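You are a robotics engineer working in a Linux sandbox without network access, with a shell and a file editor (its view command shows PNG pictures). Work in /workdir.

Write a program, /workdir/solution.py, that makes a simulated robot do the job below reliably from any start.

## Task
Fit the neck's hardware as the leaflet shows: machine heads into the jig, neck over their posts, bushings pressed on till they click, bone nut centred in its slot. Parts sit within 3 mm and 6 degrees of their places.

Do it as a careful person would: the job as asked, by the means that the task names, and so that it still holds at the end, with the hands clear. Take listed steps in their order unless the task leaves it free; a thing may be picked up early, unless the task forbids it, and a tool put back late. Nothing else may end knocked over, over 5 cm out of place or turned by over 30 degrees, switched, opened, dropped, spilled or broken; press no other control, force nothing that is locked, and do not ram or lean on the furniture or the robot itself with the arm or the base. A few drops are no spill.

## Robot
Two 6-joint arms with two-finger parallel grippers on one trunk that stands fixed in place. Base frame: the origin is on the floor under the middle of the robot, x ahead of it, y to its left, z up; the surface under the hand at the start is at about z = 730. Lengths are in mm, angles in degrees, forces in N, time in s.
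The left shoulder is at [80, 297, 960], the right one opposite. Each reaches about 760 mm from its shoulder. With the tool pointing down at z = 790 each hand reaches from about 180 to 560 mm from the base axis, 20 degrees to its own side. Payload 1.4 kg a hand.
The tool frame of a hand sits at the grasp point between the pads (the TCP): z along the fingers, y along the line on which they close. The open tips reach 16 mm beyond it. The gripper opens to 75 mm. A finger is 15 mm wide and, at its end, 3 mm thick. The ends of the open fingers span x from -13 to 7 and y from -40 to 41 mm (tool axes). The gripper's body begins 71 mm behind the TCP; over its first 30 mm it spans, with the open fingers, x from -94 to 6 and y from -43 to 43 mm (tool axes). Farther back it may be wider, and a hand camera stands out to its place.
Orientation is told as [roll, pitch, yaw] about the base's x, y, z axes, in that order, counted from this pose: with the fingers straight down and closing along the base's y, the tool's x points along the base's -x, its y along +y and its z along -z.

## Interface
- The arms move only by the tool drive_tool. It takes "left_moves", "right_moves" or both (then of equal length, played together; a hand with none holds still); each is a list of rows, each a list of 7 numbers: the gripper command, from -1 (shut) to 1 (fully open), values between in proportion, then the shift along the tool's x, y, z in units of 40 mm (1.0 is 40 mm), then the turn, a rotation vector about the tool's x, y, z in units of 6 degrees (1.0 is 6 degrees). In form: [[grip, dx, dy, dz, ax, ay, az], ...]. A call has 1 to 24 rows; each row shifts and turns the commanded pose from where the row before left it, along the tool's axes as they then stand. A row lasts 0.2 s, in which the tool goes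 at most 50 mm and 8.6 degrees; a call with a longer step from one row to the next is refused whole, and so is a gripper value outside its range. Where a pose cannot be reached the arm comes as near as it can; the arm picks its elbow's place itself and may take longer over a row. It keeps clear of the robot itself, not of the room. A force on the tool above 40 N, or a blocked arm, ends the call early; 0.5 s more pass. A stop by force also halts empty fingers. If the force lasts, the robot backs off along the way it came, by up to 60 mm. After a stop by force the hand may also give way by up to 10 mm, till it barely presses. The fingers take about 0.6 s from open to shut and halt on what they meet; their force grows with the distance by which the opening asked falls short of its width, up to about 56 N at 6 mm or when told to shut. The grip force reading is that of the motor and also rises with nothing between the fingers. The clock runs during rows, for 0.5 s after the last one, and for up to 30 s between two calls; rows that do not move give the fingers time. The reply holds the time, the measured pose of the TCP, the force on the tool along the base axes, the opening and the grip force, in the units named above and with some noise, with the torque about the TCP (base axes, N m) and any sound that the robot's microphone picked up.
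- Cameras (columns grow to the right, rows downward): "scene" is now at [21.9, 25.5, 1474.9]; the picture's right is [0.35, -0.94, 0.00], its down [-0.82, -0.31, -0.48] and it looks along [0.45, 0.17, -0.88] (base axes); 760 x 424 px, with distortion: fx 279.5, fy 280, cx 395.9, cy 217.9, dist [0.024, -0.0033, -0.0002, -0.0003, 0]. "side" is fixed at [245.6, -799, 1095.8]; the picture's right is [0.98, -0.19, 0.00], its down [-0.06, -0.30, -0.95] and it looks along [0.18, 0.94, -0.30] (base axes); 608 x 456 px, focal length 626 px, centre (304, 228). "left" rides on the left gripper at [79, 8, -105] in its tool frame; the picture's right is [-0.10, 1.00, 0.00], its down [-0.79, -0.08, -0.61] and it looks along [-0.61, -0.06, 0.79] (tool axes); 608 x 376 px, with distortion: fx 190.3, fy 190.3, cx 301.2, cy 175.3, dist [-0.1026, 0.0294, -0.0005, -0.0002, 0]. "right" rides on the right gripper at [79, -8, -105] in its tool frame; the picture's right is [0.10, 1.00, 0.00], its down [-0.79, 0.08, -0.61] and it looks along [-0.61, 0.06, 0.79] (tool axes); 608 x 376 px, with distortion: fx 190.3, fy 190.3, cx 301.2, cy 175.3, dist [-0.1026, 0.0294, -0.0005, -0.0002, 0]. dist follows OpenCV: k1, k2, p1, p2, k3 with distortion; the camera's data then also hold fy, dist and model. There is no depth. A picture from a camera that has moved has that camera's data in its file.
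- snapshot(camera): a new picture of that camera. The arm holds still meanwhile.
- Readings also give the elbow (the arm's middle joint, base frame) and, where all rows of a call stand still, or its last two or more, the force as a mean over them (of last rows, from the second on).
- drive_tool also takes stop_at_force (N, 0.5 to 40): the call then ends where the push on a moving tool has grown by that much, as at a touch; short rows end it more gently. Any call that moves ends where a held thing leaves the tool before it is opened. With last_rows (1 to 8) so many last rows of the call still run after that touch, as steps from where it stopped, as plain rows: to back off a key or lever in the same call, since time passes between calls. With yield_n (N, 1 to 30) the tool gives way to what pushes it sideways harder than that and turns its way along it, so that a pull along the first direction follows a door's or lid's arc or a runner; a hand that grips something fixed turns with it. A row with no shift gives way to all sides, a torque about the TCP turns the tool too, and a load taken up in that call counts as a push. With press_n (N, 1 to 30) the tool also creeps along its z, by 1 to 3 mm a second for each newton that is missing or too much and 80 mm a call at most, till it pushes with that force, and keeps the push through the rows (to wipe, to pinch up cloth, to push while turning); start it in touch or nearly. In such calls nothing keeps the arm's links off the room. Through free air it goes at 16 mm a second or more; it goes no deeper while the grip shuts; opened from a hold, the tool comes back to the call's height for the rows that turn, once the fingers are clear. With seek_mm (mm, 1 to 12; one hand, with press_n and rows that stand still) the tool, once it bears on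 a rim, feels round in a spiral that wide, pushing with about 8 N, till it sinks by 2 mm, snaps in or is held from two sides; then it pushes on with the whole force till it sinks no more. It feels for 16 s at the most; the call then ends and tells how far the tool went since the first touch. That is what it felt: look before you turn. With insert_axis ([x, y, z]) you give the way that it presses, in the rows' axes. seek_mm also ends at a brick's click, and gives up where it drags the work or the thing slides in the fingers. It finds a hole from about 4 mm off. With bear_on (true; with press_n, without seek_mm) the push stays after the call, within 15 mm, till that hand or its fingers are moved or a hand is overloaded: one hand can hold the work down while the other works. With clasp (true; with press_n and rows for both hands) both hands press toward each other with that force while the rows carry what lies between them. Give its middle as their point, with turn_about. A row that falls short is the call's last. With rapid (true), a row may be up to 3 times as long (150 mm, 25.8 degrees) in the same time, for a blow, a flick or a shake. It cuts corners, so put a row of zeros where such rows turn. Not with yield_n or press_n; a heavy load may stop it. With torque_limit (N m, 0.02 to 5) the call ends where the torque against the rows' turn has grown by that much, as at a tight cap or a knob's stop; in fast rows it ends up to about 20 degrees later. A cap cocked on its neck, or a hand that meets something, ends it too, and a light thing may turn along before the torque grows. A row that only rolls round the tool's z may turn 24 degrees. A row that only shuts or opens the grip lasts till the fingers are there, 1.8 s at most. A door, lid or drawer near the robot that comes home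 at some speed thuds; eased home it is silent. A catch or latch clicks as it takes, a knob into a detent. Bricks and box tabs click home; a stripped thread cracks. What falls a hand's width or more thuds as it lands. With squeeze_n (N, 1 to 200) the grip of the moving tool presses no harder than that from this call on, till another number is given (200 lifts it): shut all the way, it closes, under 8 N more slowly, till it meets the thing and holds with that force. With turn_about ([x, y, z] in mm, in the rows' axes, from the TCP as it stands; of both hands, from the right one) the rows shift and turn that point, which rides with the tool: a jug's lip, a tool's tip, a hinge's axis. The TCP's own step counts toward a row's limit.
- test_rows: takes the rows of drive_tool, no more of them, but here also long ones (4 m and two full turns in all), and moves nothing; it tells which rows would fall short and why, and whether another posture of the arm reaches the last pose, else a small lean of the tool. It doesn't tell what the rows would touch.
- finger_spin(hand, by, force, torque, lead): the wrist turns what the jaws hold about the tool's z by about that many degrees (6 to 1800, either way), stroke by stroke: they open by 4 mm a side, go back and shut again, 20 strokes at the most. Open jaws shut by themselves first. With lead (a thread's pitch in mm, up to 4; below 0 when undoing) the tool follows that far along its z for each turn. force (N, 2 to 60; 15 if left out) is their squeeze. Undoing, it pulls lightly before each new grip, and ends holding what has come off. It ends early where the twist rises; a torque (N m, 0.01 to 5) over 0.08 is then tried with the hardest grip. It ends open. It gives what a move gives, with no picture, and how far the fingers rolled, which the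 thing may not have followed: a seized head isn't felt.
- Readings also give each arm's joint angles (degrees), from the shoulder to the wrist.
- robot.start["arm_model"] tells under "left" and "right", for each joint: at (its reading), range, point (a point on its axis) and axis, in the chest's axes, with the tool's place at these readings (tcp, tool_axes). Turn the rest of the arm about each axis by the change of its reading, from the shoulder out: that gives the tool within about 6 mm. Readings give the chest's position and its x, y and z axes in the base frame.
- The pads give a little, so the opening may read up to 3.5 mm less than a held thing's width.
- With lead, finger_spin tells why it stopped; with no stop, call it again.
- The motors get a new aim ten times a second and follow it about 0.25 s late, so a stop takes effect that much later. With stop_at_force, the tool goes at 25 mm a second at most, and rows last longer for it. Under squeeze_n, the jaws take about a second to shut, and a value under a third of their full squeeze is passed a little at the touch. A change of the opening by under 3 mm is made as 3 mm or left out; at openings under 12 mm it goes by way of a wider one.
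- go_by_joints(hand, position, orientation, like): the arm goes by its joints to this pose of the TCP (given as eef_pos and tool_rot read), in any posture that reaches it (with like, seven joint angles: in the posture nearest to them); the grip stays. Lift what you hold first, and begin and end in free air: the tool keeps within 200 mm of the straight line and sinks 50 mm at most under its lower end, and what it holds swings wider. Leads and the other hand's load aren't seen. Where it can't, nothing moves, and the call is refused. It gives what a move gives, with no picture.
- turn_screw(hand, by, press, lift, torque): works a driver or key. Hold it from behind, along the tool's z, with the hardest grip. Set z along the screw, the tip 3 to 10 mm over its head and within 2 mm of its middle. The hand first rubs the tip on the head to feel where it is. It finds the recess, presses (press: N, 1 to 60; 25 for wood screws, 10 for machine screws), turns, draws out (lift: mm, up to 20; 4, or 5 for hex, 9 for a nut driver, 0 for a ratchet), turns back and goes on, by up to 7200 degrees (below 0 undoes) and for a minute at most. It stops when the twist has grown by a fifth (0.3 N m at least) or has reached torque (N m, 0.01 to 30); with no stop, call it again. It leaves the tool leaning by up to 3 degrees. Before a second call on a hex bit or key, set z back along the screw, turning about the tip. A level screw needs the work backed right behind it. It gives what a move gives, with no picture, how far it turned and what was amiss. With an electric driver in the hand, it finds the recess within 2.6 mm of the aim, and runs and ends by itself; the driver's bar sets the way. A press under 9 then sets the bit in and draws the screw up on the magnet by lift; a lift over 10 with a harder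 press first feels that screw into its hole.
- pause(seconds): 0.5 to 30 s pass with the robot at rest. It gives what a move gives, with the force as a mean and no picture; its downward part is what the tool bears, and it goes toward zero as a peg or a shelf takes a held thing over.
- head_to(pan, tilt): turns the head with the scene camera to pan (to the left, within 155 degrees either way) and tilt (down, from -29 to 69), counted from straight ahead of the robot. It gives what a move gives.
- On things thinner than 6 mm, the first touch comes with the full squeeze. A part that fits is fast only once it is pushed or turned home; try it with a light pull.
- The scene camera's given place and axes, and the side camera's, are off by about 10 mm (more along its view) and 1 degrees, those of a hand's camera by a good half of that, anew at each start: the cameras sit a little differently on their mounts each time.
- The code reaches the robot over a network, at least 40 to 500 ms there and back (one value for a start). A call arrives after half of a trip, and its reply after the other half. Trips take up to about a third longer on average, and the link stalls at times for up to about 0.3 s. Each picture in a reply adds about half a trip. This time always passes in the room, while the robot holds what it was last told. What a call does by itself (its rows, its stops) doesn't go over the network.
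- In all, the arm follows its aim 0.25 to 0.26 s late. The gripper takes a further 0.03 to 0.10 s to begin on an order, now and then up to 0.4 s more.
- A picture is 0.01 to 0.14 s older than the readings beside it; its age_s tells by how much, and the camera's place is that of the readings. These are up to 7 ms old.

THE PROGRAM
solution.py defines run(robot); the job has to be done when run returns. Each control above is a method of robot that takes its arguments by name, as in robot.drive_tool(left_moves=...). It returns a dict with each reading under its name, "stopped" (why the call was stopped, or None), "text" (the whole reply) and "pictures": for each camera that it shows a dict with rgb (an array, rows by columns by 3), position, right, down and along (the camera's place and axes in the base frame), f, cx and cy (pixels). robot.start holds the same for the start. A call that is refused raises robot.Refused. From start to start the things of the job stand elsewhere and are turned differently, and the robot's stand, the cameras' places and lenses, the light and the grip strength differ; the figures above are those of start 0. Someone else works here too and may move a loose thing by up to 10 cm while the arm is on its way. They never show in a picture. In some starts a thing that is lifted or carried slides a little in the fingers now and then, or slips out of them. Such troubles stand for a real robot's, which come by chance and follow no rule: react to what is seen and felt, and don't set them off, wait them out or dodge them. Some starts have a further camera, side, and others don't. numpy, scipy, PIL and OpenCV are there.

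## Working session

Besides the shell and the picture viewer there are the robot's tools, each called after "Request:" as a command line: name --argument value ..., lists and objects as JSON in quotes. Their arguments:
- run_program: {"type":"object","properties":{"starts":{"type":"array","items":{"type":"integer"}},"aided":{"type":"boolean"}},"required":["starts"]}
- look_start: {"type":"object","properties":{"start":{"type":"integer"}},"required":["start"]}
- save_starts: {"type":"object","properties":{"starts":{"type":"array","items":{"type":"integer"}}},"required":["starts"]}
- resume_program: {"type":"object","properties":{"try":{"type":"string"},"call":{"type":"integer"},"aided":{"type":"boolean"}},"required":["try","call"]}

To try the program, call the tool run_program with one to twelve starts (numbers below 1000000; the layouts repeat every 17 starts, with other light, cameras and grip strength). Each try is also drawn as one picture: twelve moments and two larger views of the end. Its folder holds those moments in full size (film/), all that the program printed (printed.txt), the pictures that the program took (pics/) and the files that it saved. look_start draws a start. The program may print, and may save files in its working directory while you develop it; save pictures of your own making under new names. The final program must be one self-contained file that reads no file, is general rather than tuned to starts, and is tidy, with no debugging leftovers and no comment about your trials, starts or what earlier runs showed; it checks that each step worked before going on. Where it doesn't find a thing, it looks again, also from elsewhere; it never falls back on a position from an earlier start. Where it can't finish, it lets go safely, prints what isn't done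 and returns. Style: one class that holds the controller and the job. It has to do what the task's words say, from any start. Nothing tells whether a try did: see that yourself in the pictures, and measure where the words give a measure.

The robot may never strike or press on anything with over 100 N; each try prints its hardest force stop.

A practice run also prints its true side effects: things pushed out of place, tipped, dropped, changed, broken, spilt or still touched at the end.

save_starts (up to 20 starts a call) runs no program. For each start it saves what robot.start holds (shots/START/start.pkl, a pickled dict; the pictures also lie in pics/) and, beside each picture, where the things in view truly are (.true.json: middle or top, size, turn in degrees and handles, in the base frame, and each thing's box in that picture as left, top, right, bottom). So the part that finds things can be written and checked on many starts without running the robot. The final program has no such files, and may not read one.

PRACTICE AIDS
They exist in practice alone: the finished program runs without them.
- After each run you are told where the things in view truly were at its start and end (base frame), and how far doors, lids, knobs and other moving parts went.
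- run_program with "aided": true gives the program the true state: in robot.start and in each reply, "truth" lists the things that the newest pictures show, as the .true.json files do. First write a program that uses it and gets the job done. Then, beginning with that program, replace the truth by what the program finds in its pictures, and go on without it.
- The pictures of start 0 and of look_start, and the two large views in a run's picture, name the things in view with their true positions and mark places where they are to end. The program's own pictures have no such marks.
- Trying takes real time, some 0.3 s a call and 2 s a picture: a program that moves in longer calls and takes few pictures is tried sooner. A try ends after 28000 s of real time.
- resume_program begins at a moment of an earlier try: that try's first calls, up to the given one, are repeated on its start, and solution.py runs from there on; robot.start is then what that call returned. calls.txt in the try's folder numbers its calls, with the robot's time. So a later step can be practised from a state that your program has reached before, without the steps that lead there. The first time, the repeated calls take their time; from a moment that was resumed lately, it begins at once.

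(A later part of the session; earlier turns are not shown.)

```bash
cd /workdir; cat src/a_geom.py src/b_shapes.py
```

```text
"""Fits the hardware of a guitar neck: machine heads, neck, bushings and nut.

Every thing is a set of convex solids whose edges are matched to the pictures. One Kalman filter
holds the places of all things together with the errors of the arms and cameras. The arms are
commanded joint by joint, with their friction and softness allowed for.
Lengths are in mm and forces in N; poses are 4 x 4 matrices, or arrays of them.
"""
from types import SimpleNamespace

import cv2
import numpy as np
from scipy.spatial import ConvexHull
from scipy.spatial.transform import Rotation

DEG = np.pi / 180
ALONG, UP = np.eye(3)[1:]
SKEW = np.cross(np.eye(3)[:, None], np.eye(3)).transpose(0, 2, 1)


# ------------------------------------------------------------------ rigid motions

def turn(vector):
    """Rotation matrix of a rotation vector."""
    angle = np.linalg.norm(vector, axis=-1)[..., None, None] + 1e-12
    k = np.einsum("...i,ijk->...jk", vector, SKEW) / angle
    return np.eye(3) + np.sin(angle) * k + (1 - np.cos(angle)) * k @ k


def about(axis, degrees):
    return turn(np.multiply.outer(np.multiply(degrees, DEG), axis))


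def pose(at=(0, 0, 0), axes=np.eye(3)):
    out = np.zeros(np.broadcast_shapes(np.shape(at)[:-1], axes.shape[:-2]) + (4, 4))
    out[..., :3, :3], out[..., :3, 3], out[..., 3, 3] = axes, at, 1
    return out


def flat(x=0.0, y=0.0, z=0.0, yaw=0.0):
    """An upright pose; yaw in degrees."""
    return pose((x, y, z), about(UP, yaw))


def invert(t):
    return np.linalg.inv(t)


def carry(t, points):
    shift = t[..., :3, 3] if np.ndim(points) == 1 else t[..., None, :3, 3]
    return np.asarray(points, float) @ t[..., :3, :3].swapaxes(-1, -2) + shift


def twist(six):
    """Pose of a shift followed by a rotation vector."""
    return pose(six[..., :3], turn(six[..., 3:]))


def untwist(t):
    vector = Rotation.from_matrix(t[..., :3, :3].reshape(-1, 3, 3)).as_rotvec()
    return np.concatenate([t[..., :3, 3], vector.reshape(t.shape[:-2] + (3,))], -1)


def gap(goal, now):
    """Shift and rotation vector from one pose to another, along their common parent's axes."""
    return untwist(pose(goal[..., :3, 3] - now[..., :3, 3],
                        goal[..., :3, :3] @ now[..., :3, :3].swapaxes(-1, -2)))


def adjoint(t):
    """Turns a small twist of a frame into the same motion told in the frame's parent."""
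    out = np.kron(np.eye(2), t[:3, :3])
    out[:3, 3:] = np.tensordot(t[:3, 3], SKEW, 1) @ t[:3, :3]
    return out


def yaw_of(t):
    return np.arctan2(t[..., 1, 0], t[..., 0, 0]) / DEG


def lean_of(t):
    return np.arccos(np.clip(t[..., 2, 2], -1, 1)) / DEG


def wrap(degrees):
    return (degrees + 180) % 360 - 180


def spread(shift, angle):
    """Six standard deviations from mm and degrees, each one number or three."""
    return np.r_[np.ones(3) * shift, np.ones(3) * angle * DEG]


def attitude(yaw, tilt):
    """Tool axes with a level closing line: fingers tilted away from the camera, then turned."""
    return about(UP, yaw) @ about(-ALONG, tilt) @ np.diag([-1.0, 1.0, -1.0])


def holding(point, pad, axes):
    """Tool poses with these axes that bring the point `pad` of the tool to a point."""
    return pose(point - axes @ pad, axes)


# ------------------------------------------------------------------ shapes of the things

COLOURS = {
    "unknown": (np.nan,) * 3, "table": (225, 190, 140), "felt": (75, 125, 95),
    "ply": (230, 190, 125), "ply side": (105, 80, 45), "steel": (180, 185, 190),
    "black": (50, 50, 55), "cork": (215, 155, 95), "cork side": (125, 85, 50),
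    "maple": (230, 190, 105), "maple side": (125, 95, 40), "rosewood": (110, 80, 68),
    "rosewood side": (55, 35, 22), "hole": (55, 40, 22), "bone": (235, 235, 228),
    "ivory": (240, 235, 205), "chrome": (225, 225, 220), "mirror": (105, 125, 100),
    "brass": (170, 135, 50), "brass top": (170, 135, 50)}
MATERIALS = list(COLOURS)
PALETTE = np.array(list(COLOURS.values()), float)
GLEAM = np.zeros((len(MATERIALS), 2, 3))   # two ways in which a shiny material's colour varies
GLEAM[-2:] = [(2.55, 2.0, 0.75), (0, 0, 0)], [(1.0, 0.8, 0.3), (0.6, 0.8, 1.0)]

BOARD_HALF = (165.0, 370.0)
TABLE_HEIGHT, BOARD_THICKNESS, STAND_HEIGHT, NECK_BLOCKS = 730.0, 9.0, 8.0, 14.0
POST_ROW, POST_PITCH, POST_HEIGHT = 21.0, 37.0, 37.0
POCKET_FLOOR, POCKET_RIM = 15.0, 21.0
HOUSING_HEIGHT = 11.0
STOCK_THICKNESS, SHANK_LENGTH = 14.0, 6.0
NUT_SLOT = (0.0, 91.7, 20.0)

# The outline of a finger: tool z, outer y, back edge x, inner y (y counted from the pad).
FINGER = np.array([
    (15, 2.79, -7.2, 0.20), (12, 3.46, -9.9, 0.19), (8, 4.23, -13.5, 0.20), (3, 5.13, -18.0, 0.20),
    (-3, 6.14, -23.0, 0.48), (-10, 7.41, -28.8, 0.81), (-18, 10.36, -35.1, 1.43),
    (-27, 14.23, -42.0, 2.04), (-36, 17.97, -48.8, 2.59), (-44, 21.32, -54.8, 3.07)])
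FINGER_FRONT, FINGER_TIP = 5.85, 16.0


def box(x0, x1, y0, y1, corner=0.0):
    (x0, x1), (y0, y1), c = sorted((x0, x1)), sorted((y0, y1)), corner
    if not c:
        return [(x0, y0), (x1, y0), (x1, y1), (x0, y1)]
    return [(x0 + c, y0), (x1 - c, y0), (x1, y0 + c), (x1, y1 - c),
            (x1 - c, y1), (x0 + c, y1), (x0, y1 - c), (x0, y0 + c)]


def disc(x, y, radius, sides=14):
    angle = np.arange(sides) * 2 * np.pi / sides
    radius *= 2 / (1 + np.cos(np.pi / sides))
    return np.c_[x + radius * np.cos(angle), y + radius * np.sin(angle)]


def prism(outline, low, high, top, side=None, edges="top bottom upright", step=3.0):
    """A convex solid over an anticlockwise outline, with points along the named edges."""
    outline = np.array(outline, float)
    count = len(outline)
    lower, upper = (np.c_[outline, np.full(count, z)] for z in (low, high))
    sides = np.cross(np.roll(lower, -1, 0) - lower, UP)
    normals = np.vstack([UP, -UP, sides / np.linalg.norm(sides, axis=1, keepdims=True)])
    ends = {"top": (upper, np.roll(upper, -1, 0)), "bottom": (lower, np.roll(lower, -1, 0)),
            "upright": (lower, upper)}
    samples = []
    for name in edges.split():
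        for a, b in zip(*ends[name]):
            length = np.linalg.norm(b - a)
            n = max(1, round(length / step))
            samples += [np.r_[a + (b - a) * (i + 0.5) / n, (b - a) / n] for i in range(n)]
    return (np.c_[normals, (normals * np.vstack([upper[0], lower[0], lower])).sum(1)],
            [top] + [side or top] * (count + 1), samples, np.vstack([lower, upper]))


def hull(points, material):
    planes = np.unique(ConvexHull(points).equations.round(5), axis=0) * [1, 1, 1, -1]
    return planes, [material] * len(planes), [], np.array(points, float)


def shape(solids):
    """Joins solids: their planes, the planes' materials, edge points and edge pieces."""
    samples = np.array([s for solid in solids for s in solid[2]]).reshape(-1, 6)
    return SimpleNamespace(
        planes=np.vstack([solid[0] for solid in solids]),
        materials=np.array([MATERIALS.index(m) for solid in solids for m in solid[1]]),
        first=np.cumsum([0] + [len(solid[0]) for solid in solids[:-1]]),
        corners=np.vstack([solid[3] for solid in solids]),
        skin=np.vstack([(solid[3] + np.roll(solid[3], k, 0)) / 2 for solid in solids for k in (0, 1)]),
        points=samples[:, :3], pieces=samples[:, 3:])


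def board_shape():
    x, y = BOARD_HALF
    return shape([prism(box(-x - 20, 3000, -3000, 3000), -30, -BOARD_THICKNESS, "table", edges=""),
                  prism(box(-x, x, -y, y), -BOARD_THICKNESS, 0, "felt", "ply side", "top", 8)])


def jig_shape():
    """Origin under the middle of the pockets, y toward the heel."""
    solids = [prism(box(-48, 48, -75, 75, 3), 0, 12, "ply", "ply side", "top bottom", 5),
              prism(box(-36, 36, 70, 572), 0, 12, "ply", "ply side", "top bottom", 8),
              prism(box(-39, 39, -56, 56), 12, POCKET_FLOOR, "steel", edges="top", step=4),
              prism(box(-29, 29, 493.5, 553.5), 12, 26, "cork", "cork side", step=4)]
    near, far, half, wall = 11.55, 34.35, 10.4, 3.7
    walls = [(near - wall, near, -half, half), (near - wall, far + wall, -half - wall, -half),
             (near - wall, far + wall, half, half + wall), (far, far + wall, -1, half),
             (far, far + wall, -half, -9)]
    for side in (-1, 1):
        solids.append(prism(box(side * 29.5, side * 35.5, 507, 546), 12, 37.5, "black", step=4))
        solids += [prism(box(side * x0, side * x1, y + y0, y + y1), POCKET_FLOOR, POCKET_RIM, "black",
                         step=4) for y in (-POST_PITCH, 0, POST_PITCH) for x0, x1, y0, y1 in walls]
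    return shape(solids)


def neck_shape():
    """Origin under the middle of the holes, y toward the heel."""
    stock = [(4, -78), (35, -62), (37, 58), (24, 72), (-24, 72), (-37, 58), (-35, -52), (-30, -68.5)]
    rims = "top bottom"
    solids = [
        prism(stock, 0, STOCK_THICKNESS, "maple", "maple side", rims, 4),
        prism([(-24, 72), (24, 72), (21.5, 86), (-21.5, 86)], 0, STOCK_THICKNESS, "maple",
              "maple side", rims, 4),
        prism([(-21.5, 85.3), (21.5, 85.3), (28, 558.4), (-28, 558.4)], 8, 19.9, "maple side", edges=""),
        prism([(-21.55, 94.55), (21.55, 94.55), (28.05, 558.4), (-28.05, 558.4)], 19, 25, "rosewood",
              "rosewood side", "top", 8),
        prism(box(-21.6, 21.6, 85.2, 88.7), 19.9, 24.7, "rosewood", "rosewood side", rims, 4)]
    solids += [prism(disc(x, y, 5.0), STOCK_THICKNESS - 1, STOCK_THICKNESS + 0.02, "hole", edges="top")
               for x in (-POST_ROW, POST_ROW) for y in (-POST_PITCH, 0, POST_PITCH)]
    frets = 94.7 + 648.5 * (1 - 2 ** (-np.arange(23) / 12))
    solids += [prism(disc(0, frets[n - 1:n + 1].mean(), 3.2, 8), 24, 25.03, "bone", edges="top")
               for n in (3, 5, 7, 9, 15, 17, 19, 21)]
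    return shape(solids)


def head_shape(shaft):
    """Origin under the post, x toward the key, whose shaft runs at y = shaft."""
    return shape([
        prism(box(-8.2, 12.1, -9.2, 9.2), 0, 9.8, "chrome", "mirror", "top", 2.5),
        prism(disc(0, 0, 4.5, 8), 9.8, 15, "unknown", edges=""),
        prism(disc(0, 0, 2.85, 10), 15, POST_HEIGHT - 3, "mirror", edges="upright"),
        prism(disc(0, 0, 2.15, 8), POST_HEIGHT - 1.6, POST_HEIGHT - 0.1, "chrome", edges="top", step=2),
        prism(box(13, 27.5, shaft - 1.45, shaft + 1.45), 7.3, 8.3, "chrome", edges="top", step=2.5),
        prism(box(27.2, 40.8, shaft - 9.35, shaft + 9.35, 1.9), 7.4, 8.1, "ivory", edges="top bottom", step=2.5)])


def bushing_shape():
    """Origin in the middle of the shank's end."""
    return shape([prism(disc(0, 0, 4.7), 0, SHANK_LENGTH, "brass", edges="bottom upright", step=2),
                  prism(disc(0, 0, 7.03, 18), SHANK_LENGTH, 9.65, "brass top", "brass", "top bottom"),
                  prism(disc(0, 0, 2.82, 12), 9, 9.67, "hole", edges="top")])


def nut_shape():
    """Origin in the middle of the underside, x along its length."""
    return shape([prism(box(-21.5, 21.5, -2.5, 2.5), 0, 10, "chrome", "mirror", "top", 2.5)])


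def stand_shape(name):
    """What a part is laid out on, in that part's frame."""
    outlines = {"bushing": [disc(0, 0, 4.5)], "nut": [box(-13, 13, -8, 8)],
                "neck": [box(-30, 30, -30, 30), box(-30, 30, 495, 555)]}[name]
    return shape([prism(outline, -NECK_BLOCKS, 0, "cork") for outline in outlines])


def gripper_shape(opening, grow=0.0, with_camera=False):
    """Fingers and body in the tool frame, the fingers grown by a margin."""
    outline = np.vstack([(FINGER_TIP, 2.6, -6.5, 0.2), FINGER, (-58, 28, -100, 3)])
    solids = [prism(box(-100, 8, -48, 48), -100, -58, "unknown", edges="")]
    if with_camera:
        solids.append(prism(box(8, 106, -24, 24), -150, -102, "unknown", edges=""))
    for side in (-1, 1):
        for part in (outline[[0, 4, 6]], outline[[6, 10]], outline[10:]):
            points = [(x, side * (opening / 2 + y), z + grow) for z, outer, back, inner in part
                      for x in (FINGER_FRONT + grow, back - grow) for y in (inner - grow, outer + grow)]
            solids.append(hull(points, "unknown"))
    return shape(solids)


def cast(scene, origin, rays):
    """How far along each ray the (shape, pose) pairs are first hit, and on which material."""
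    depth, material = np.full(len(rays), np.inf), np.zeros(len(rays), int)
    for form, place in scene:
        start, way = carry(invert(place), origin), rays @ place[:3, :3]
        way[np.abs(way) < 1e-9] = 1e-9
        ends = (np.array([form.corners.min(0), form.corners.max(0)])[:, None] - start) / way
        near = np.flatnonzero(ends.min(0).max(1) < np.minimum(ends.max(0).min(1), depth))
        if not len(near):
            continue
        slope = (way[near] @ form.planes[:, :3].T).astype("f4")
        slope[np.abs(slope) < 1e-7] = 1e-7
        reach = (form.planes[:, 3] - form.planes[:, :3] @ start).astype("f4") / slope
        inward = np.where(slope < 0, reach, -np.inf)
        enter = np.maximum.reduceat(inward, form.first, 1)
        leave = np.minimum.reduceat(np.where(slope > 0, reach, np.inf), form.first, 1)
        first = np.where((enter < leave) & (enter > 0), enter, np.inf).min(1)
        hit = first < depth[near]
        depth[near[hit]] = first[hit]
        material[near[hit]] = form.materials[np.abs(inward[hit] - first[hit, None]).argmin(1)]
    return depth, material


def distance(form, points):
    """Lower bound of each point's distance from a shape; below zero inside."""
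    outside = points.astype("f4") @ form.planes[:, :3].T.astype("f4") - form.planes[:, 3].astype("f4")
    return np.maximum.reduceat(outside, form.first, -1).min(-1)


def grid_of(x, y):
    return np.stack(np.broadcast_arrays(x, y[:, None], 0.0), -1)


def heights(scene, points):
    """Height and material of a scene's top, over or under each point."""
    eye = UP * 20000
    depth, material = cast(scene, eye, (points.reshape(-1, 3) * [1, 1, 0] - eye) / eye[2])
    return (eye[2] - depth).reshape(points.shape[:-1]), material.reshape(points.shape[:-1])
```

```bash
cd /workdir; cat src/c_image.py src/c_kinds.py
```

```text
# ------------------------------------------------------------------ pictures

GREEN, RED, PALE, YELLOW = np.array([(-1, 1.5, -0.5), (1, -0.3, 0), (0, 0, 1), (1, 0, -1)], "f4")


def project(lens, points):
    """Pixels of points given in the camera's frame."""
    x, y = (points[..., i] / np.maximum(points[..., 2], 1e-3) for i in (0, 1))
    k1, k2, p1, p2, k3 = lens.get("dist", np.zeros(5))
    r = np.minimum(x * x + y * y, 12)
    bend = 1 + r * (k1 + r * (k2 + r * k3))
    u = x * bend + 2 * p1 * x * y + p2 * (r + 2 * x * x)
    v = y * bend + p1 * (r + 2 * y * y) + 2 * p2 * x * y
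    return np.stack([lens["f"] * u + lens["cx"], lens.get("fy", lens["f"]) * v + lens["cy"]], -1)


def in_picture(lens, points, margin=3):
    pixels = project(lens, points)
    size = np.array(lens["rgb"].shape[1::-1])
    return ((points[..., 2] > 15) & (np.hypot(points[..., 0], points[..., 1]) < 2.2 * points[..., 2])
            & (pixels > margin).all(-1) & (pixels < size - 1 - margin).all(-1))


def camera_pose(lens):
    axes = np.array([lens["right"], lens["down"], lens["along"]], float).T
    return pose(lens["position"], Rotation.from_matrix(axes).as_matrix())


def showing_edges(lens, form, place, scene):
    """The edge points of a shape that show in a picture, and the step in colour across each.

    The shape's place and those in the scene are given in the camera's frame."""
    points = carry(place, form.points)
    across = np.cross(points, form.pieces @ place[:3, :3].T)[:, :2]
    size = np.linalg.norm(across, axis=1)
    facing = size > 0.2 * np.linalg.norm(points, axis=1) * np.linalg.norm(form.pieces, axis=1)
    i = np.flatnonzero(in_picture(lens, points) & facing)
    rays = points[i] / points[i, 2:]
    pixel = np.c_[across[i] / size[i, None], np.zeros(len(i))] / lens["f"]
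    depth, material = cast(scene, np.zeros(3), np.vstack([rays + pixel * k for k in (1.2, -1.2, 0.15, -0.15)]))
    material = material.reshape(4, -1)
    colour = PALETTE[material]
    wide, close = np.nan_to_num(colour[0] - colour[1]), np.nan_to_num(colour[2] - colour[3])
    strength = np.linalg.norm(close, axis=1)
    good = ((depth.reshape(4, -1)[2:].min(0) > points[i, 2] * 0.996 - 0.4) & (strength > 35)
            & (np.linalg.norm(close - wide, axis=1) < 0.5 * strength)
            & ((material != MATERIALS.index("mirror")).all(0) | (material == MATERIALS.index("chrome")).any(0)))
    gleam, wide = GLEAM[material[:2, good]], wide[good]
    steady = np.linalg.solve(np.eye(3) + np.einsum("snki,snkj->nij", gleam, gleam), wide[..., None])[..., 0]
    steady *= ((steady * wide).sum(1) / ((steady ** 2).sum(1) + 1e-9))[:, None]
    return form.points[i[good]], form.pieces[i[good]], steady


def finger_edges(lens, place, opening):
    """Like showing_edges, for the outline of the two fingers."""
    z = np.linspace(14.5, -43, 48)
    outer, back, inner = (np.interp(-z, -FINGER[:, 0], FINGER[:, i]) for i in (1, 2, 3))
    front = np.full(len(z), FINGER_FRONT)
    points, pieces = [], []
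    for side in (-1, 1):
        curves = [np.c_[x, side * (opening / 2 + y), z]
                  for x, y in ((front, outer), (back, inner), (front, inner))]
        out, rear, fore = (project(lens, carry(place, curve)) for curve in curves)
        shown = [z < np.inf] + [(side * (a[:, 0] - np.interp(a[:, 1], b[:, 1], b[:, 0])) < -0.3)
                                & (a[:, 1] < out[-1, 1] - 8) for a, b in ((rear, fore), (fore, rear))]
        for curve, keep, way in zip(curves, shown, (side, -side, -side)):
            points.append(curve[keep])
            pieces.append(np.gradient(curve, axis=0)[keep] * way)
    points = np.vstack(points)
    return points, np.vstack(pieces), np.tile([-90.0, -110.0, -90.0], (len(points), 1))


def edge_motion(lens, place, points, pieces):
    """Pixels of edge points, their normals, lengths, and how they move with a twist of the shape."""
    seen = carry(place, points)
    pixels = project(lens, seen)
    slope = np.stack([project(lens, seen + axis * 0.02) - pixels for axis in place[:3, :3].T], 2) / 0.02
    along = np.einsum("nij,nj->ni", slope, pieces)
    length = np.linalg.norm(along, axis=1) + 1e-9
    normals = np.c_[-along[:, 1], along[:, 0]] / length[:, None]
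    return pixels, normals, length, np.concatenate([slope, np.cross(points[:, None], slope)], 2)


def edge_offsets(image, pixels, normals, steps, reach):
    """How far along its normal each expected colour step is found, and how clearly (0 to 1)."""
    offsets = np.arange(-reach - 1, reach + 1.01, 0.5)
    line = pixels[:, None] + normals[:, None] * offsets[None, :, None]
    sideways = normals[:, None, ::-1] * [1, -1]
    colours = sum(cv2.remap(image, (line + sideways * k).astype("f4"), None, cv2.INTER_LINEAR,
                            borderMode=cv2.BORDER_REPLICATE) for k in (-0.8, 0, 0.8)) / 3
    level = np.einsum("nkc,nc->nk", colours, steps / (steps ** 2).sum(1, keepdims=True))
    rise = (level[:, 4:] - level[:, :-4] + level[:, 3:-1] - level[:, 1:-3]) / 2
    offsets, before, here, after = offsets[3:-3], rise[:, :-2], rise[:, 1:-1], rise[:, 2:]
    peaks = np.where((here >= before) & (here > after), here, 0)
    best = (np.arange(len(pixels)),
            (np.minimum(peaks, 0.6) * np.exp(-0.5 * (offsets / reach) ** 2)).argmax(1))
    a, b, c = before[best], here[best], after[best]
    fine = 0.25 * np.clip((a - c) / np.minimum(a - 2 * b + c, -1e-6), -1, 1)
    return offsets[best[1]] + fine, np.clip((peaks[best] - 0.07) / 0.18, 0, 1)


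def best_shift(image, pixels, normals, steps, motion):
    """Searches normally distributed unknowns for the values that lay edge points on their edges.

    motion tells how each point moves in the picture for one standard deviation of each unknown."""
    random = np.random.RandomState(0)
    keep = random.permutation(len(pixels))[:220]
    pixels, motion = pixels[keep], motion[keep]
    wanted = (normals[:, :, None] * (steps / (steps ** 2).sum(1, keepdims=True))[:, None])[keep]
    wanted = wanted.reshape(-1, 6).astype("f4")
    mean, cover = np.zeros(motion.shape[2]), np.eye(motion.shape[2]) * 1.7
    for _ in range(12):
        scatter = np.sqrt(np.einsum("nik,kl,nil->", motion, cover, motion) / len(keep))
        blur = np.clip(scatter / 4, 0.8, 3.5)
        soft = cv2.GaussianBlur(image, (0, 0), blur)
        slopes = np.concatenate([cv2.Sobel(soft, -1, *way, ksize=1) for way in ((1, 0), (0, 1))], 2)
        slopes[[0, -1]] = slopes[:, [0, -1]] = 0
        tries = random.multivariate_normal(mean, cover, 1500)
        u, v = (np.clip(pixels[:, i] + tries @ motion[:, i].T + 0.5, 0, image.shape[1 - i] - 1).astype(int)
                for i in (0, 1))
        rise = np.einsum("snk,nk->sn", slopes[v, u], wanted) * np.hypot(blur, 1) * 1.25
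        score = np.clip(rise, -0.1, 0.5).mean(1) - 0.002 * (tries ** 2).sum(1)
        best = tries[np.argsort(-score)[:80]]
        mean, cover = best.mean(0), np.cov(best.T) * 1.2
        if scatter < 1.2:
            break
    return mean


def stamp(form, rest, cell, margin):
    """A shape in a resting pose as seen from above on the felt, and the place of that picture's corner."""
    corners = np.clip(carry(rest, form.corners), *np.percentile(carry(rest, form.points), [0, 100], axis=0))
    x, y = (np.arange(corners[:, i].min() - margin, corners[:, i].max() + margin, cell / 2) for i in (0, 1))
    colours = PALETTE[heights([(form, rest)], grid_of(x, y))[1]]
    colours = np.where(np.isnan(colours), COLOURS["felt"], colours).astype("f4")
    return cv2.GaussianBlur(colours, (0, 0), 1.5)[::2, ::2], (x[0], y[0])


def top_view(lens, image, frame, half, cell):
    """A picture laid out on the plane z = 0 of a frame that is given in the camera's frame."""
    x, y = (np.arange(-size, size, cell) for size in half)
    points = carry(frame, grid_of(x, y))
    top = cv2.remap(image.astype("f4"), project(lens, points).astype("f4"), None, cv2.INTER_LINEAR)
    top[~in_picture(lens, points)] = np.median(image[::8, ::8])
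    return top


def felt_in(view, frame):
    """The pose of the board's green top in the plane z = 0 of a frame, or None."""
    cell, half = 5.0, np.array([700, 900])
    green = top_view(view.lens, view.image @ GREEN, frame, half, cell)
    mask = cv2.medianBlur((green > max(12, 0.5 * np.percentile(green, 99))).astype("u1"), 3)
    mask = cv2.morphologyEx(mask, cv2.MORPH_CLOSE, np.ones((23, 23)))
    for outline in cv2.findContours(mask, cv2.RETR_EXTERNAL, cv2.CHAIN_APPROX_SIMPLE)[0]:
        middle, size, angle = cv2.minAreaRect(outline)
        if np.abs(np.sort(size) * cell / 2 - BOARD_HALF).max() < 25:
            angle += 90 * (size[0] > size[1])
            return flat(*(np.array(middle) * cell - half), yaw=(angle + 90) % 180 - 90)
    return None


def sightings(view, frame, half, cell, yaws, tint, stamps):
    """Where stamps match the top view of a picture, compared in one tint: (score, stamp, pose), best first."""
    image, found = view.image @ tint, []
    for yaw in yaws:
        top = top_view(view.lens, image, frame @ flat(yaw=yaw), half, cell)
        for number, (colours, corner) in enumerate(stamps):
            template = (colours @ tint).astype("f4")
            contrast = cv2.matchTemplate(top, template, cv2.TM_CCOEFF) / template.var() / template.size
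            score = cv2.matchTemplate(top, template, cv2.TM_CCOEFF_NORMED) * np.clip(contrast / 0.4, 0, 1)
            for peak in np.argwhere((score > 0.35) & (score == cv2.dilate(score, np.ones((9, 9))))):
                place = flat(yaw=yaw) @ flat(*(peak[::-1] * cell - half - corner))
                found.append((score[tuple(peak)], number, place))
    return sorted(found, key=lambda item: -item[0])


# ------------------------------------------------------------------ how each kind of part is handled

YAWS, TILTS = np.arange(24) * 15.0, np.arange(-10, 41, 5.0)
LEVEL_GRIPS = attitude(YAWS[:, None], TILTS)
FINGER_CORNER = np.array([FINGER_FRONT, 0, FINGER_TIP])


def kind(name, forms, hold, pad, axes=LEVEL_GRIPS, awkward=((TILTS - 12) / 14) ** 2, yaws=YAWS,
         turns=(0,), weight=0.0, recheck=1.5, **more):
    """hold, pad: the points of the part and of the tool that meet in a grip. axes, awkward: the grips'
    attitudes by yaw and tilt, and their cost. yaws: of grips that hold. turns: that change nothing.
    opening, width: of the fingers before and in a grip. give: how it can shift and turn between them.
    entry: the height over its seat at which it must be in line to within `aim`; home: the height under
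    which it is in. level: of its showing top. likeness, share: how well its colours and edges must match."""
    return SimpleNamespace(name=name, forms=forms, hold=np.array(hold, float), pad=np.array(pad, float),
                           grips=holding(np.array(hold, float), pad, axes), turns=np.isin(YAWS, turns),
                           awkward=np.where(np.isin(YAWS, yaws)[:, None], awkward, np.inf),
                           weight=weight, recheck=recheck, **more)


TREBLE, BASS = head_shape(5.0), head_shape(-5.0)
HEAD = kind("machine head", [TREBLE, BASS], (0, 0, 28), (0, 0, 8), recheck=4.0, opening=32, width=(3, 8),
            give=np.array([0.6, 0.1, 1, 0.1, 1, 0.7]), entry=6.0, aim=0.5, home=1.5, depth=2.5,
            tint=PALE, likeness=0.5, share=0.8, level=10.0, yaw_range=360)
BUSHING = kind("bushing", [bushing_shape()], (0, 0, 8.3), (1.5, 0, 11.5), turns=YAWS, opening=28, width=(11.5, 15),
               give=np.array([0.4, 0.2, 1, 0.5, 1, 0.7]), entry=18.0, aim=0.4, home=9.0, depth=2.0,
               tint=YELLOW, likeness=0.65, share=0.6, level=10.0, yaw_range=1)
NUT = kind("nut", [nut_shape()], (0, 0, 5.3), FINGER_CORNER, yaws=(0, 180), opening=22, width=(2.5, 6),
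           give=np.array([1, 0.1, 1, 0.1, 1, 0.1]), entry=4.0, aim=0.35, home=2.6, depth=1.3,
           tint=PALE, likeness=0.6, share=0.8, level=10.0, yaw_range=180)
NECK_LEANS, NECK_TILTS = (grid.ravel() for grid in np.meshgrid(np.arange(0, 26, 5.0), (0, 8, 16)))
NECK = kind("neck", [neck_shape()], (0, 246, 16), (0, 0, 2), yaws=(270,), weight=5.0, opening=75,
            axes=about(-ALONG, NECK_LEANS) @ attitude(YAWS[:, None], NECK_TILTS),
            awkward=(NECK_LEANS / 14) ** 2 + (NECK_TILTS / 20) ** 2,
            width=(40, 52), give=np.array([1, 0.3, 1, 0.5, 1, 0.7]), entry=26.0, aim=0.6, home=4.0, depth=3.0)

HEAD_SEATS = [(form, flat(side * POST_ROW, y, POCKET_FLOOR, 90 - 90 * side))
              for form, side in ((TREBLE, -1), (BASS, 1)) for y in (POST_PITCH, 0, -POST_PITCH)]
NECK_SEAT = flat(z=POCKET_FLOOR + HOUSING_HEIGHT)
BUSHING_SEAT = flat(z=HOUSING_HEIGHT + STOCK_THICKNESS - SHANK_LENGTH)
NUT_SEAT = flat(*NUT_SLOT)
SEATED = {HEAD.name: spread((0.7, 0.7, 0.15), (0.3, 0.3, 2)), NECK.name: spread((0.8, 0.8, 0.3), (0.05, 0.3, 0.2)),
          BUSHING.name: spread((0.2, 0.2, 2), (1, 1, 0)), NUT.name: spread((1, 0.2, 0.5), (1, 0.5, 0.5))}
ASIDES = np.array([(0, 0), (-1, 0), (-4, 0), (3, 0), (0, 3), (0, -3), (-7, 0), (6, 0)])   # along, across the pads
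JIG_GRIPS = holding(np.array([-25, POST_PITCH, POCKET_FLOOR + 1]), FINGER_CORNER, attitude(0, np.arange(20, 41, 5.0)))
EASY_REACH, MOST_PULL = 575.0, 41.0
RELAY_COST, TRIES = 2.0, 12
PRESS_OPENING, FIRST_PRESS, HARDEST_PRESS = 9.0, 25.0, 34.0


def cheapest(costs, count=60):
    """Indices of the lowest finite costs, in order."""
    order = np.argsort(costs, axis=None)[:count]
    return zip(*np.unravel_index(order[np.isfinite(costs.ravel()[order])], costs.shape))
```

```bash
cd /workdir; cat src/d_state.py
```

```text
# ------------------------------------------------------------------ the controller and the job

JOINTS = [0, 1, 3, 4, 5, 6]
STIFFNESS = np.array([80, 80, 80, 10, 10, 10]) * 1000.0   # N mm per radian
FRICTION = np.array([0.42, 0.45, 0.9, 0.9, 0.8, 0.75]) * DEG   # by how much each joint trails
FRICTION_BY_REACH = np.array([0, 0.0023, 0, 0, 0, 0]) * DEG
LEAD_GUESS = np.r_[np.zeros(9), 0.9, np.ones(6)]
LEAD_DOUBT = np.r_[np.full(6, 0.12 * DEG), np.ones(3), 0.8, np.full(6, 0.25)]
LEAD_DRIFT = np.r_[np.full(6, 0.05 * DEG), np.ones(3), 0.1, np.full(6, 0.04)]
LOAD = 9   # the place of the load among the unknowns of the lead
KICK_YIELD = 0.4   # the share of a one-row kick beyond its friction that a wrist joint follows
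STRAIGHTEST_ELBOW, WORKING_ELBOW = 25 * DEG, 34 * DEG
TRAVEL_HEIGHT = 100.0
EASY_POSTURE = np.array([0, 35, 95, 45, 90, 0]) * DEG
WANDER = spread(1.2, 0.25)   # what the model of an arm's errors leaves unexplained
LYING = spread((1, 1, 0), (0, 0, 1))   # the ways in which a thing slides on a level top


class Job:
    """The robot, what is known of it and of the things, and the steps of the job."""

    def __init__(self, robot):
        self.robot = robot
        self.reply = robot.start
        self.nodes, self.click_heard = [], False
        self.cover = np.zeros((0, 0))
        self.hands = [self.new_hand(name) for name in ("left", "right")]
        self.head_camera = self.new_node("scene", None, flat(), np.zeros(6))
        self.board = self.new_node("board", None, flat(), np.zeros(6), board_shape())
        self.jig = self.new_node("jig", self.board, flat(), np.zeros(6), jig_shape())
        self.neck, self.nut = self.new_part(NECK), self.new_part(NUT)
        self.heads, self.bushings = ([self.new_part(sort) for _ in range(6)] for sort in (HEAD, BUSHING))
        self.parts = self.heads + [self.neck] + self.bushings + [self.nut]
        self.stands, self.watcher, self.neck_rest, self.jig_rest = [], None, None, None

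    # ---- what is known: a tree of frames with a joint covariance

    def new_node(self, name, parent, local, sigma, form=None):
        size = len(self.cover)
        node = SimpleNamespace(name=name, parent=parent, local=local, form=form, errors=None, found=False,
                               slot=slice(size, size + len(sigma)), number=len(self.nodes))
        self.cover = np.pad(self.cover, (0, len(sigma)))
        self.cover[node.slot, node.slot] = np.diag(sigma ** 2)
        self.nodes.append(node)
        return node

    def new_part(self, sort):
        part = self.new_node(sort.name, self.board, flat(), np.zeros(6), sort.forms[0])
        part.kind, part.seat, part.presses, part.clicked = sort, None, 0, False
        return part

    @property
    def things(self):
        """The things whose places are known."""
        return [node for node in self.nodes if node.found]

    def new_hand(self, name):
        """An arm's unknowns: local error, base error, and each joint's offset, scale and flex."""
        start = self.robot.start
        model, chest = start["arm_model"][name], np.array(start["chest position"])
        sigma = np.r_[WANDER, spread(9, 0.5), np.repeat([2.2, 0.8, 1.0], 6) * DEG]
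        hand = self.new_node(name, None, None, sigma)
        hand.errors = np.zeros(len(sigma))
        hand.zero, hand.limits = (np.array(model[key])[JOINTS] * DEG for key in ("at", "range"))
        hand.pivots, hand.axes = np.array(model["point"])[JOINTS] + chest, np.array(model["axis"])[JOINTS]
        hand.axes /= np.linalg.norm(hand.axes, axis=1, keepdims=True)
        hand.home = pose(model["tcp"] + chest, Rotation.from_matrix(np.array(model["tool_axes"]).T).as_matrix())
        hand.q, hand.aim = self.joints_read(hand), self.pose_read(hand)
        hand.lead, hand.lead_cover = LEAD_GUESS.copy(), np.diag(LEAD_DOUBT ** 2)
        hand.kick, hand.grip = np.full((2, 6), 1.2 * DEG), 1.0
        mount = invert(hand.aim) @ camera_pose(start["pictures"][name])
        hand.eye, hand.camera = mount[:3, 3], self.new_node(name, hand, mount, spread((4, 4, 8), 0.5))
        return hand

    def place(self, node):
        if node is None:
            return np.eye(4)
        if node.errors is not None:
            return self.true_tool(node, node.q)[0]
        return self.place(node.parent) @ node.local

    def slack(self, node):
        """How a frame moves, along its own axes, with each of the unknowns."""
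        out = np.zeros((6, len(self.cover)))
        if node is None:
            return out
        if node.errors is not None:
            place, jacobian, terms = self.true_tool(node, node.q)
            world = np.hstack([np.eye(6), adjoint(pose(-place[:3, 3])), *(jacobian * terms[:, None])])
            out[:, node.slot] = np.kron(np.eye(2), place[:3, :3].T) @ world
            return out
        out[:, node.slot] = np.eye(6)
        return out + adjoint(invert(node.local)) @ self.slack(node.parent)

    def between(self, frame, node):
        """Pose of a node in another's frame, and how it changes with the unknowns."""
        seen = invert(self.place(frame)) @ self.place(node)
        return seen, self.slack(node) - adjoint(invert(seen)) @ self.slack(frame)

    def learn(self, sense, prior, change, weight):
        """Takes in a change that was found, with this weight, in what `sense` makes of the unknowns."""
        link = self.cover @ sense.T
        step = link @ np.linalg.solve(prior, change)
        self.cover -= link @ np.linalg.solve(np.eye(len(prior)) + weight @ prior, weight) @ link.T
        self.cover = (self.cover + self.cover.T) / 2
        for node in self.nodes:
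            if node.errors is not None:
                node.errors = node.errors + step[node.slot]
            else:
                node.local = node.local @ twist(step[node.slot])

    def attach(self, node, parent):
        """From now on a thing moves with another."""
        node.local, sense = self.between(parent, node)
        node.parent = parent
        change = np.eye(len(self.cover))
        change[node.slot] = sense
        self.cover = change @ self.cover @ change.T

    def doubt(self, node, sigma, frame=np.eye(4)):
        """Allows that a thing has moved by about this much, told in a frame on it."""
        self.cover[node.slot, node.slot] += adjoint(frame) * sigma ** 2 @ adjoint(frame).T

    @staticmethod
    def pinch(part):
        """The frame on a held part that lies between the pads, with y along the line on which they close."""
        tool = invert(part.local)
        return flat(*carry(tool, part.kind.pad), np.arctan2(-tool[0, 1], tool[1, 1]) / DEG)

    def square_up(self, part):
        """The closing pads bring a light part into the middle between them and in line with them."""
        frame = flat(*part.kind.hold, yaw_of(self.pinch(part)))
        if part is self.nut:
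            frame = flat(*part.kind.hold)
        seen = part.local @ frame
        across = ALONG * np.sign(seen[1, 1])
        part.local = pose(seen[:3, 3] * [1, 0, 1], turn(np.cross(seen[:3, 1], across)) @ seen[:3, :3]) @ invert(frame)
        change = np.eye(len(self.cover))
        change[part.slot, part.slot] = adjoint(frame) * (part.kind.give > 0.2) @ adjoint(invert(frame))
        self.cover = change @ self.cover @ change.T

    def loosen(self, thing, shift):
        """Allows that a thing has moved by about this many mm, in the ways that are open to it."""
        size = np.ptp(thing.form.points, axis=0).max()
        angle = shift * min(2.5, 160 / size)
        if thing.parent.errors is not None:
            self.doubt(thing, spread(shift, angle) * thing.kind.give, self.pinch(thing))
            if thing is self.neck:
                self.doubt(thing, spread(0, (0, 2 * shift, 0)), flat(z=13))
        else:
            lying = thing.parent is self.board and lean_of(thing.local) < 1
            self.doubt(thing, spread(shift, angle) * (LYING > 0 if lying else 1), pose(thing.form.points.mean(0)))

    def suppose(self, node, parent, local, sigma):
        """Forgets where a thing was, and takes it to be about here."""
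        node.parent, node.local = parent, local
        self.cover[node.slot] = self.cover[:, node.slot] = 0
        self.doubt(node, sigma)

    # ---- seeing

    def view(self, camera, lens=None):
        """A picture, good for as long as the camera stays where it is."""
        lens = lens or self.robot.snapshot(camera=camera.name)["pictures"][camera.name]
        hand = camera.parent
        if hand is not None:
            if np.linalg.norm(carry(self.pose_read(hand), hand.eye) - lens["position"]) > 0.55:
                self.take(self.robot.pause(seconds=0.5))   # the arm has crept on since it was read
            hand.eye = carry(invert(self.pose_read(hand)), lens["position"])
        image = cv2.GaussianBlur(lens["rgb"].astype("f4"), (0, 0), 0.6)
        return SimpleNamespace(camera=camera, lens=lens, image=image)

    def scene(self, camera):
        solid = [(thing.form, thing) for thing in self.things]
        solid += [(gripper_shape(self.opening(hand), 1.0), hand) for hand in self.hands]
        back = invert(self.place(camera))
        return [(form, back @ self.place(node)) for form, node in solid]

    def match(self, view, nodes, edges=None):
        """Lays the edges of some things on a picture. Tells for each the share of edges found."""
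        start, senses = zip(*(self.between(view.camera, node) for node in nodes))
        sense, count = np.vstack(senses), 6 * len(nodes)
        sizes = [min(np.abs(node.form.corners).max(), 300) if node.form else 40 for node in nodes]
        floor = np.concatenate([spread(0.1, 0.1 / size / DEG) for size in sizes])
        prior = sense @ self.cover @ sense.T + np.diag(floor ** 2)
        # Each thing has one more unknown: how far its bright faces bleed into dark ones.
        stiff = np.eye(count + len(nodes)) / 0.2 ** 2
        stiff[:count, :count] = np.linalg.inv(prior)
        found = np.zeros(len(stiff))
        others = [] if edges else [item for item, thing in zip(self.scene(view.camera), self.things + self.hands)
                                   if all(thing is not node for node in nodes)]

        def gather(shown=None):
            places = [place @ twist(found[6 * i:6 * i + 6]) for i, place in enumerate(start)]
            if shown is None:
                scene = others + [(node.form, place) for node, place in zip(nodes, places)]
                shown = [edges(place) if edges else showing_edges(view.lens, node.form, place, scene)
                         for node, place in zip(nodes, places)]
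            parts = [edge_motion(view.lens, place, *part[:2]) for place, part in zip(places, shown)]
            owner = np.repeat(np.arange(len(nodes)), [len(part[0]) for part in parts])
            pixels, normals, lengths, own = (np.concatenate(column) for column in zip(*parts))
            motion = (own[:, :, None] * np.eye(len(nodes))[owner][:, None, :, None]).reshape(len(own), 2, count)
            return shown, owner, pixels, normals, lengths, motion, np.vstack([part[2] for part in shown])

        shown, owner, pixels, normals, lengths, motion, steps = gather()
        result = SimpleNamespace(share=np.zeros(len(nodes)), length=np.zeros(len(nodes)), lesson=None)
        if len(owner) < 8:
            return result
        values, vectors = np.linalg.eigh(prior)
        root = vectors * np.sqrt(np.maximum(values, 0))
        if np.percentile(np.linalg.norm(motion @ root, axis=(1, 2)), 80) > 2.0:
            found[:count] = root @ best_shift(view.image, pixels, normals, steps, motion @ root)
            shown = None
        for reach, afresh in ((4, False), (3, False), (2.5, True), (2, False), (2, False)):
            shown, owner, pixels, normals, lengths, motion, steps = gather(None if afresh else shown)
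            if len(owner) < 8:
                return result
            offsets, clear = edge_offsets(view.image, pixels, normals, steps, reach)
            bleed = -np.clip(steps.mean(1) / 120, -1, 1)[:, None] * np.eye(len(nodes))[owner]
            rows = np.c_[np.einsum("ni,nik->nk", normals, motion), bleed]
            offsets += rows[:, :count] @ found[:count]
            pixels_per_mm = np.sqrt((motion[:, :, 0::6] ** 2 + motion[:, :, 1::6] ** 2).sum((1, 2)))
            trust = np.minimum(lengths, 5) / 5 / (0.5 ** 2 + (0.3 * pixels_per_mm) ** 2)
            for _ in range(3):
                weights = trust * clear / (1 + ((offsets - rows @ found) / (0.28 * reach)) ** 2)
                weight = rows.T @ (rows * weights[:, None])
                found = np.linalg.solve(stiff + weight, rows.T @ (weights * offsets))
        hits = clear * (np.abs(offsets - rows @ found) < 1.0)
        lengths = lengths * np.minimum(np.linalg.norm(steps, axis=1) / 150, 1)
        result.length = np.bincount(owner, lengths, len(nodes))
        result.share = np.bincount(owner, hits * lengths, len(nodes)) / (result.length + 1e-6)
        weight = weight[:count, :count] - weight[:count, count:] @ np.linalg.solve(
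            (weight + stiff)[count:, count:], weight[count:, :count])
        result.lesson = sense, prior, found[:count], weight
        return result

    def track(self, view, *things, play=4.0):
        """Finds things where they are expected, else within some play. Tells whether they are there or hidden."""
        result = self.match(view, things)
        weak = [thing for thing, share, length in zip(things, result.share, result.length)
                if share < 0.6 and length > 20 and thing is not self.board]
        if weak:
            cover = self.cover.copy()
            for thing in weak:
                self.loosen(thing, play)
            second = self.match(view, things)
            gain = second.share * second.length / np.maximum(second.length, result.length + 1e-6) - result.share
            if gain.sum() > 0.25:
                result = second
            else:
                self.cover = cover
        view.missed = [thing for thing, share, length in zip(things, result.share, result.length)
                       if share < 0.25 and length > 250]
        shown = result.share @ result.length > max(0.4 * result.length.sum(), 12)
        if shown:
            self.learn(*result.lesson)
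        return shown or result.length.sum() < 20

    def look(self, hand):
        """Takes a picture with a hand's camera, and finds the big things in it."""
        view = self.view(hand.camera)
        self.track(view, *[thing for thing in (self.board, self.jig, self.neck) if thing.found])
        for thing in view.missed:
            if thing is not self.board and self.neck.seat is None:
                thing.found = False
                raise RuntimeError("the %s is not where it was" % thing.name)
        return view

    def calibrate_camera(self, hand, view):
        """Finds how a camera sits on its hand from the outline of the fingers."""
        opening = self.opening(hand)
        result = self.match(view, [hand], lambda place: finger_edges(view.lens, place, opening))
        if result.share[0] > 0.5:
            self.learn(*result.lesson)
```

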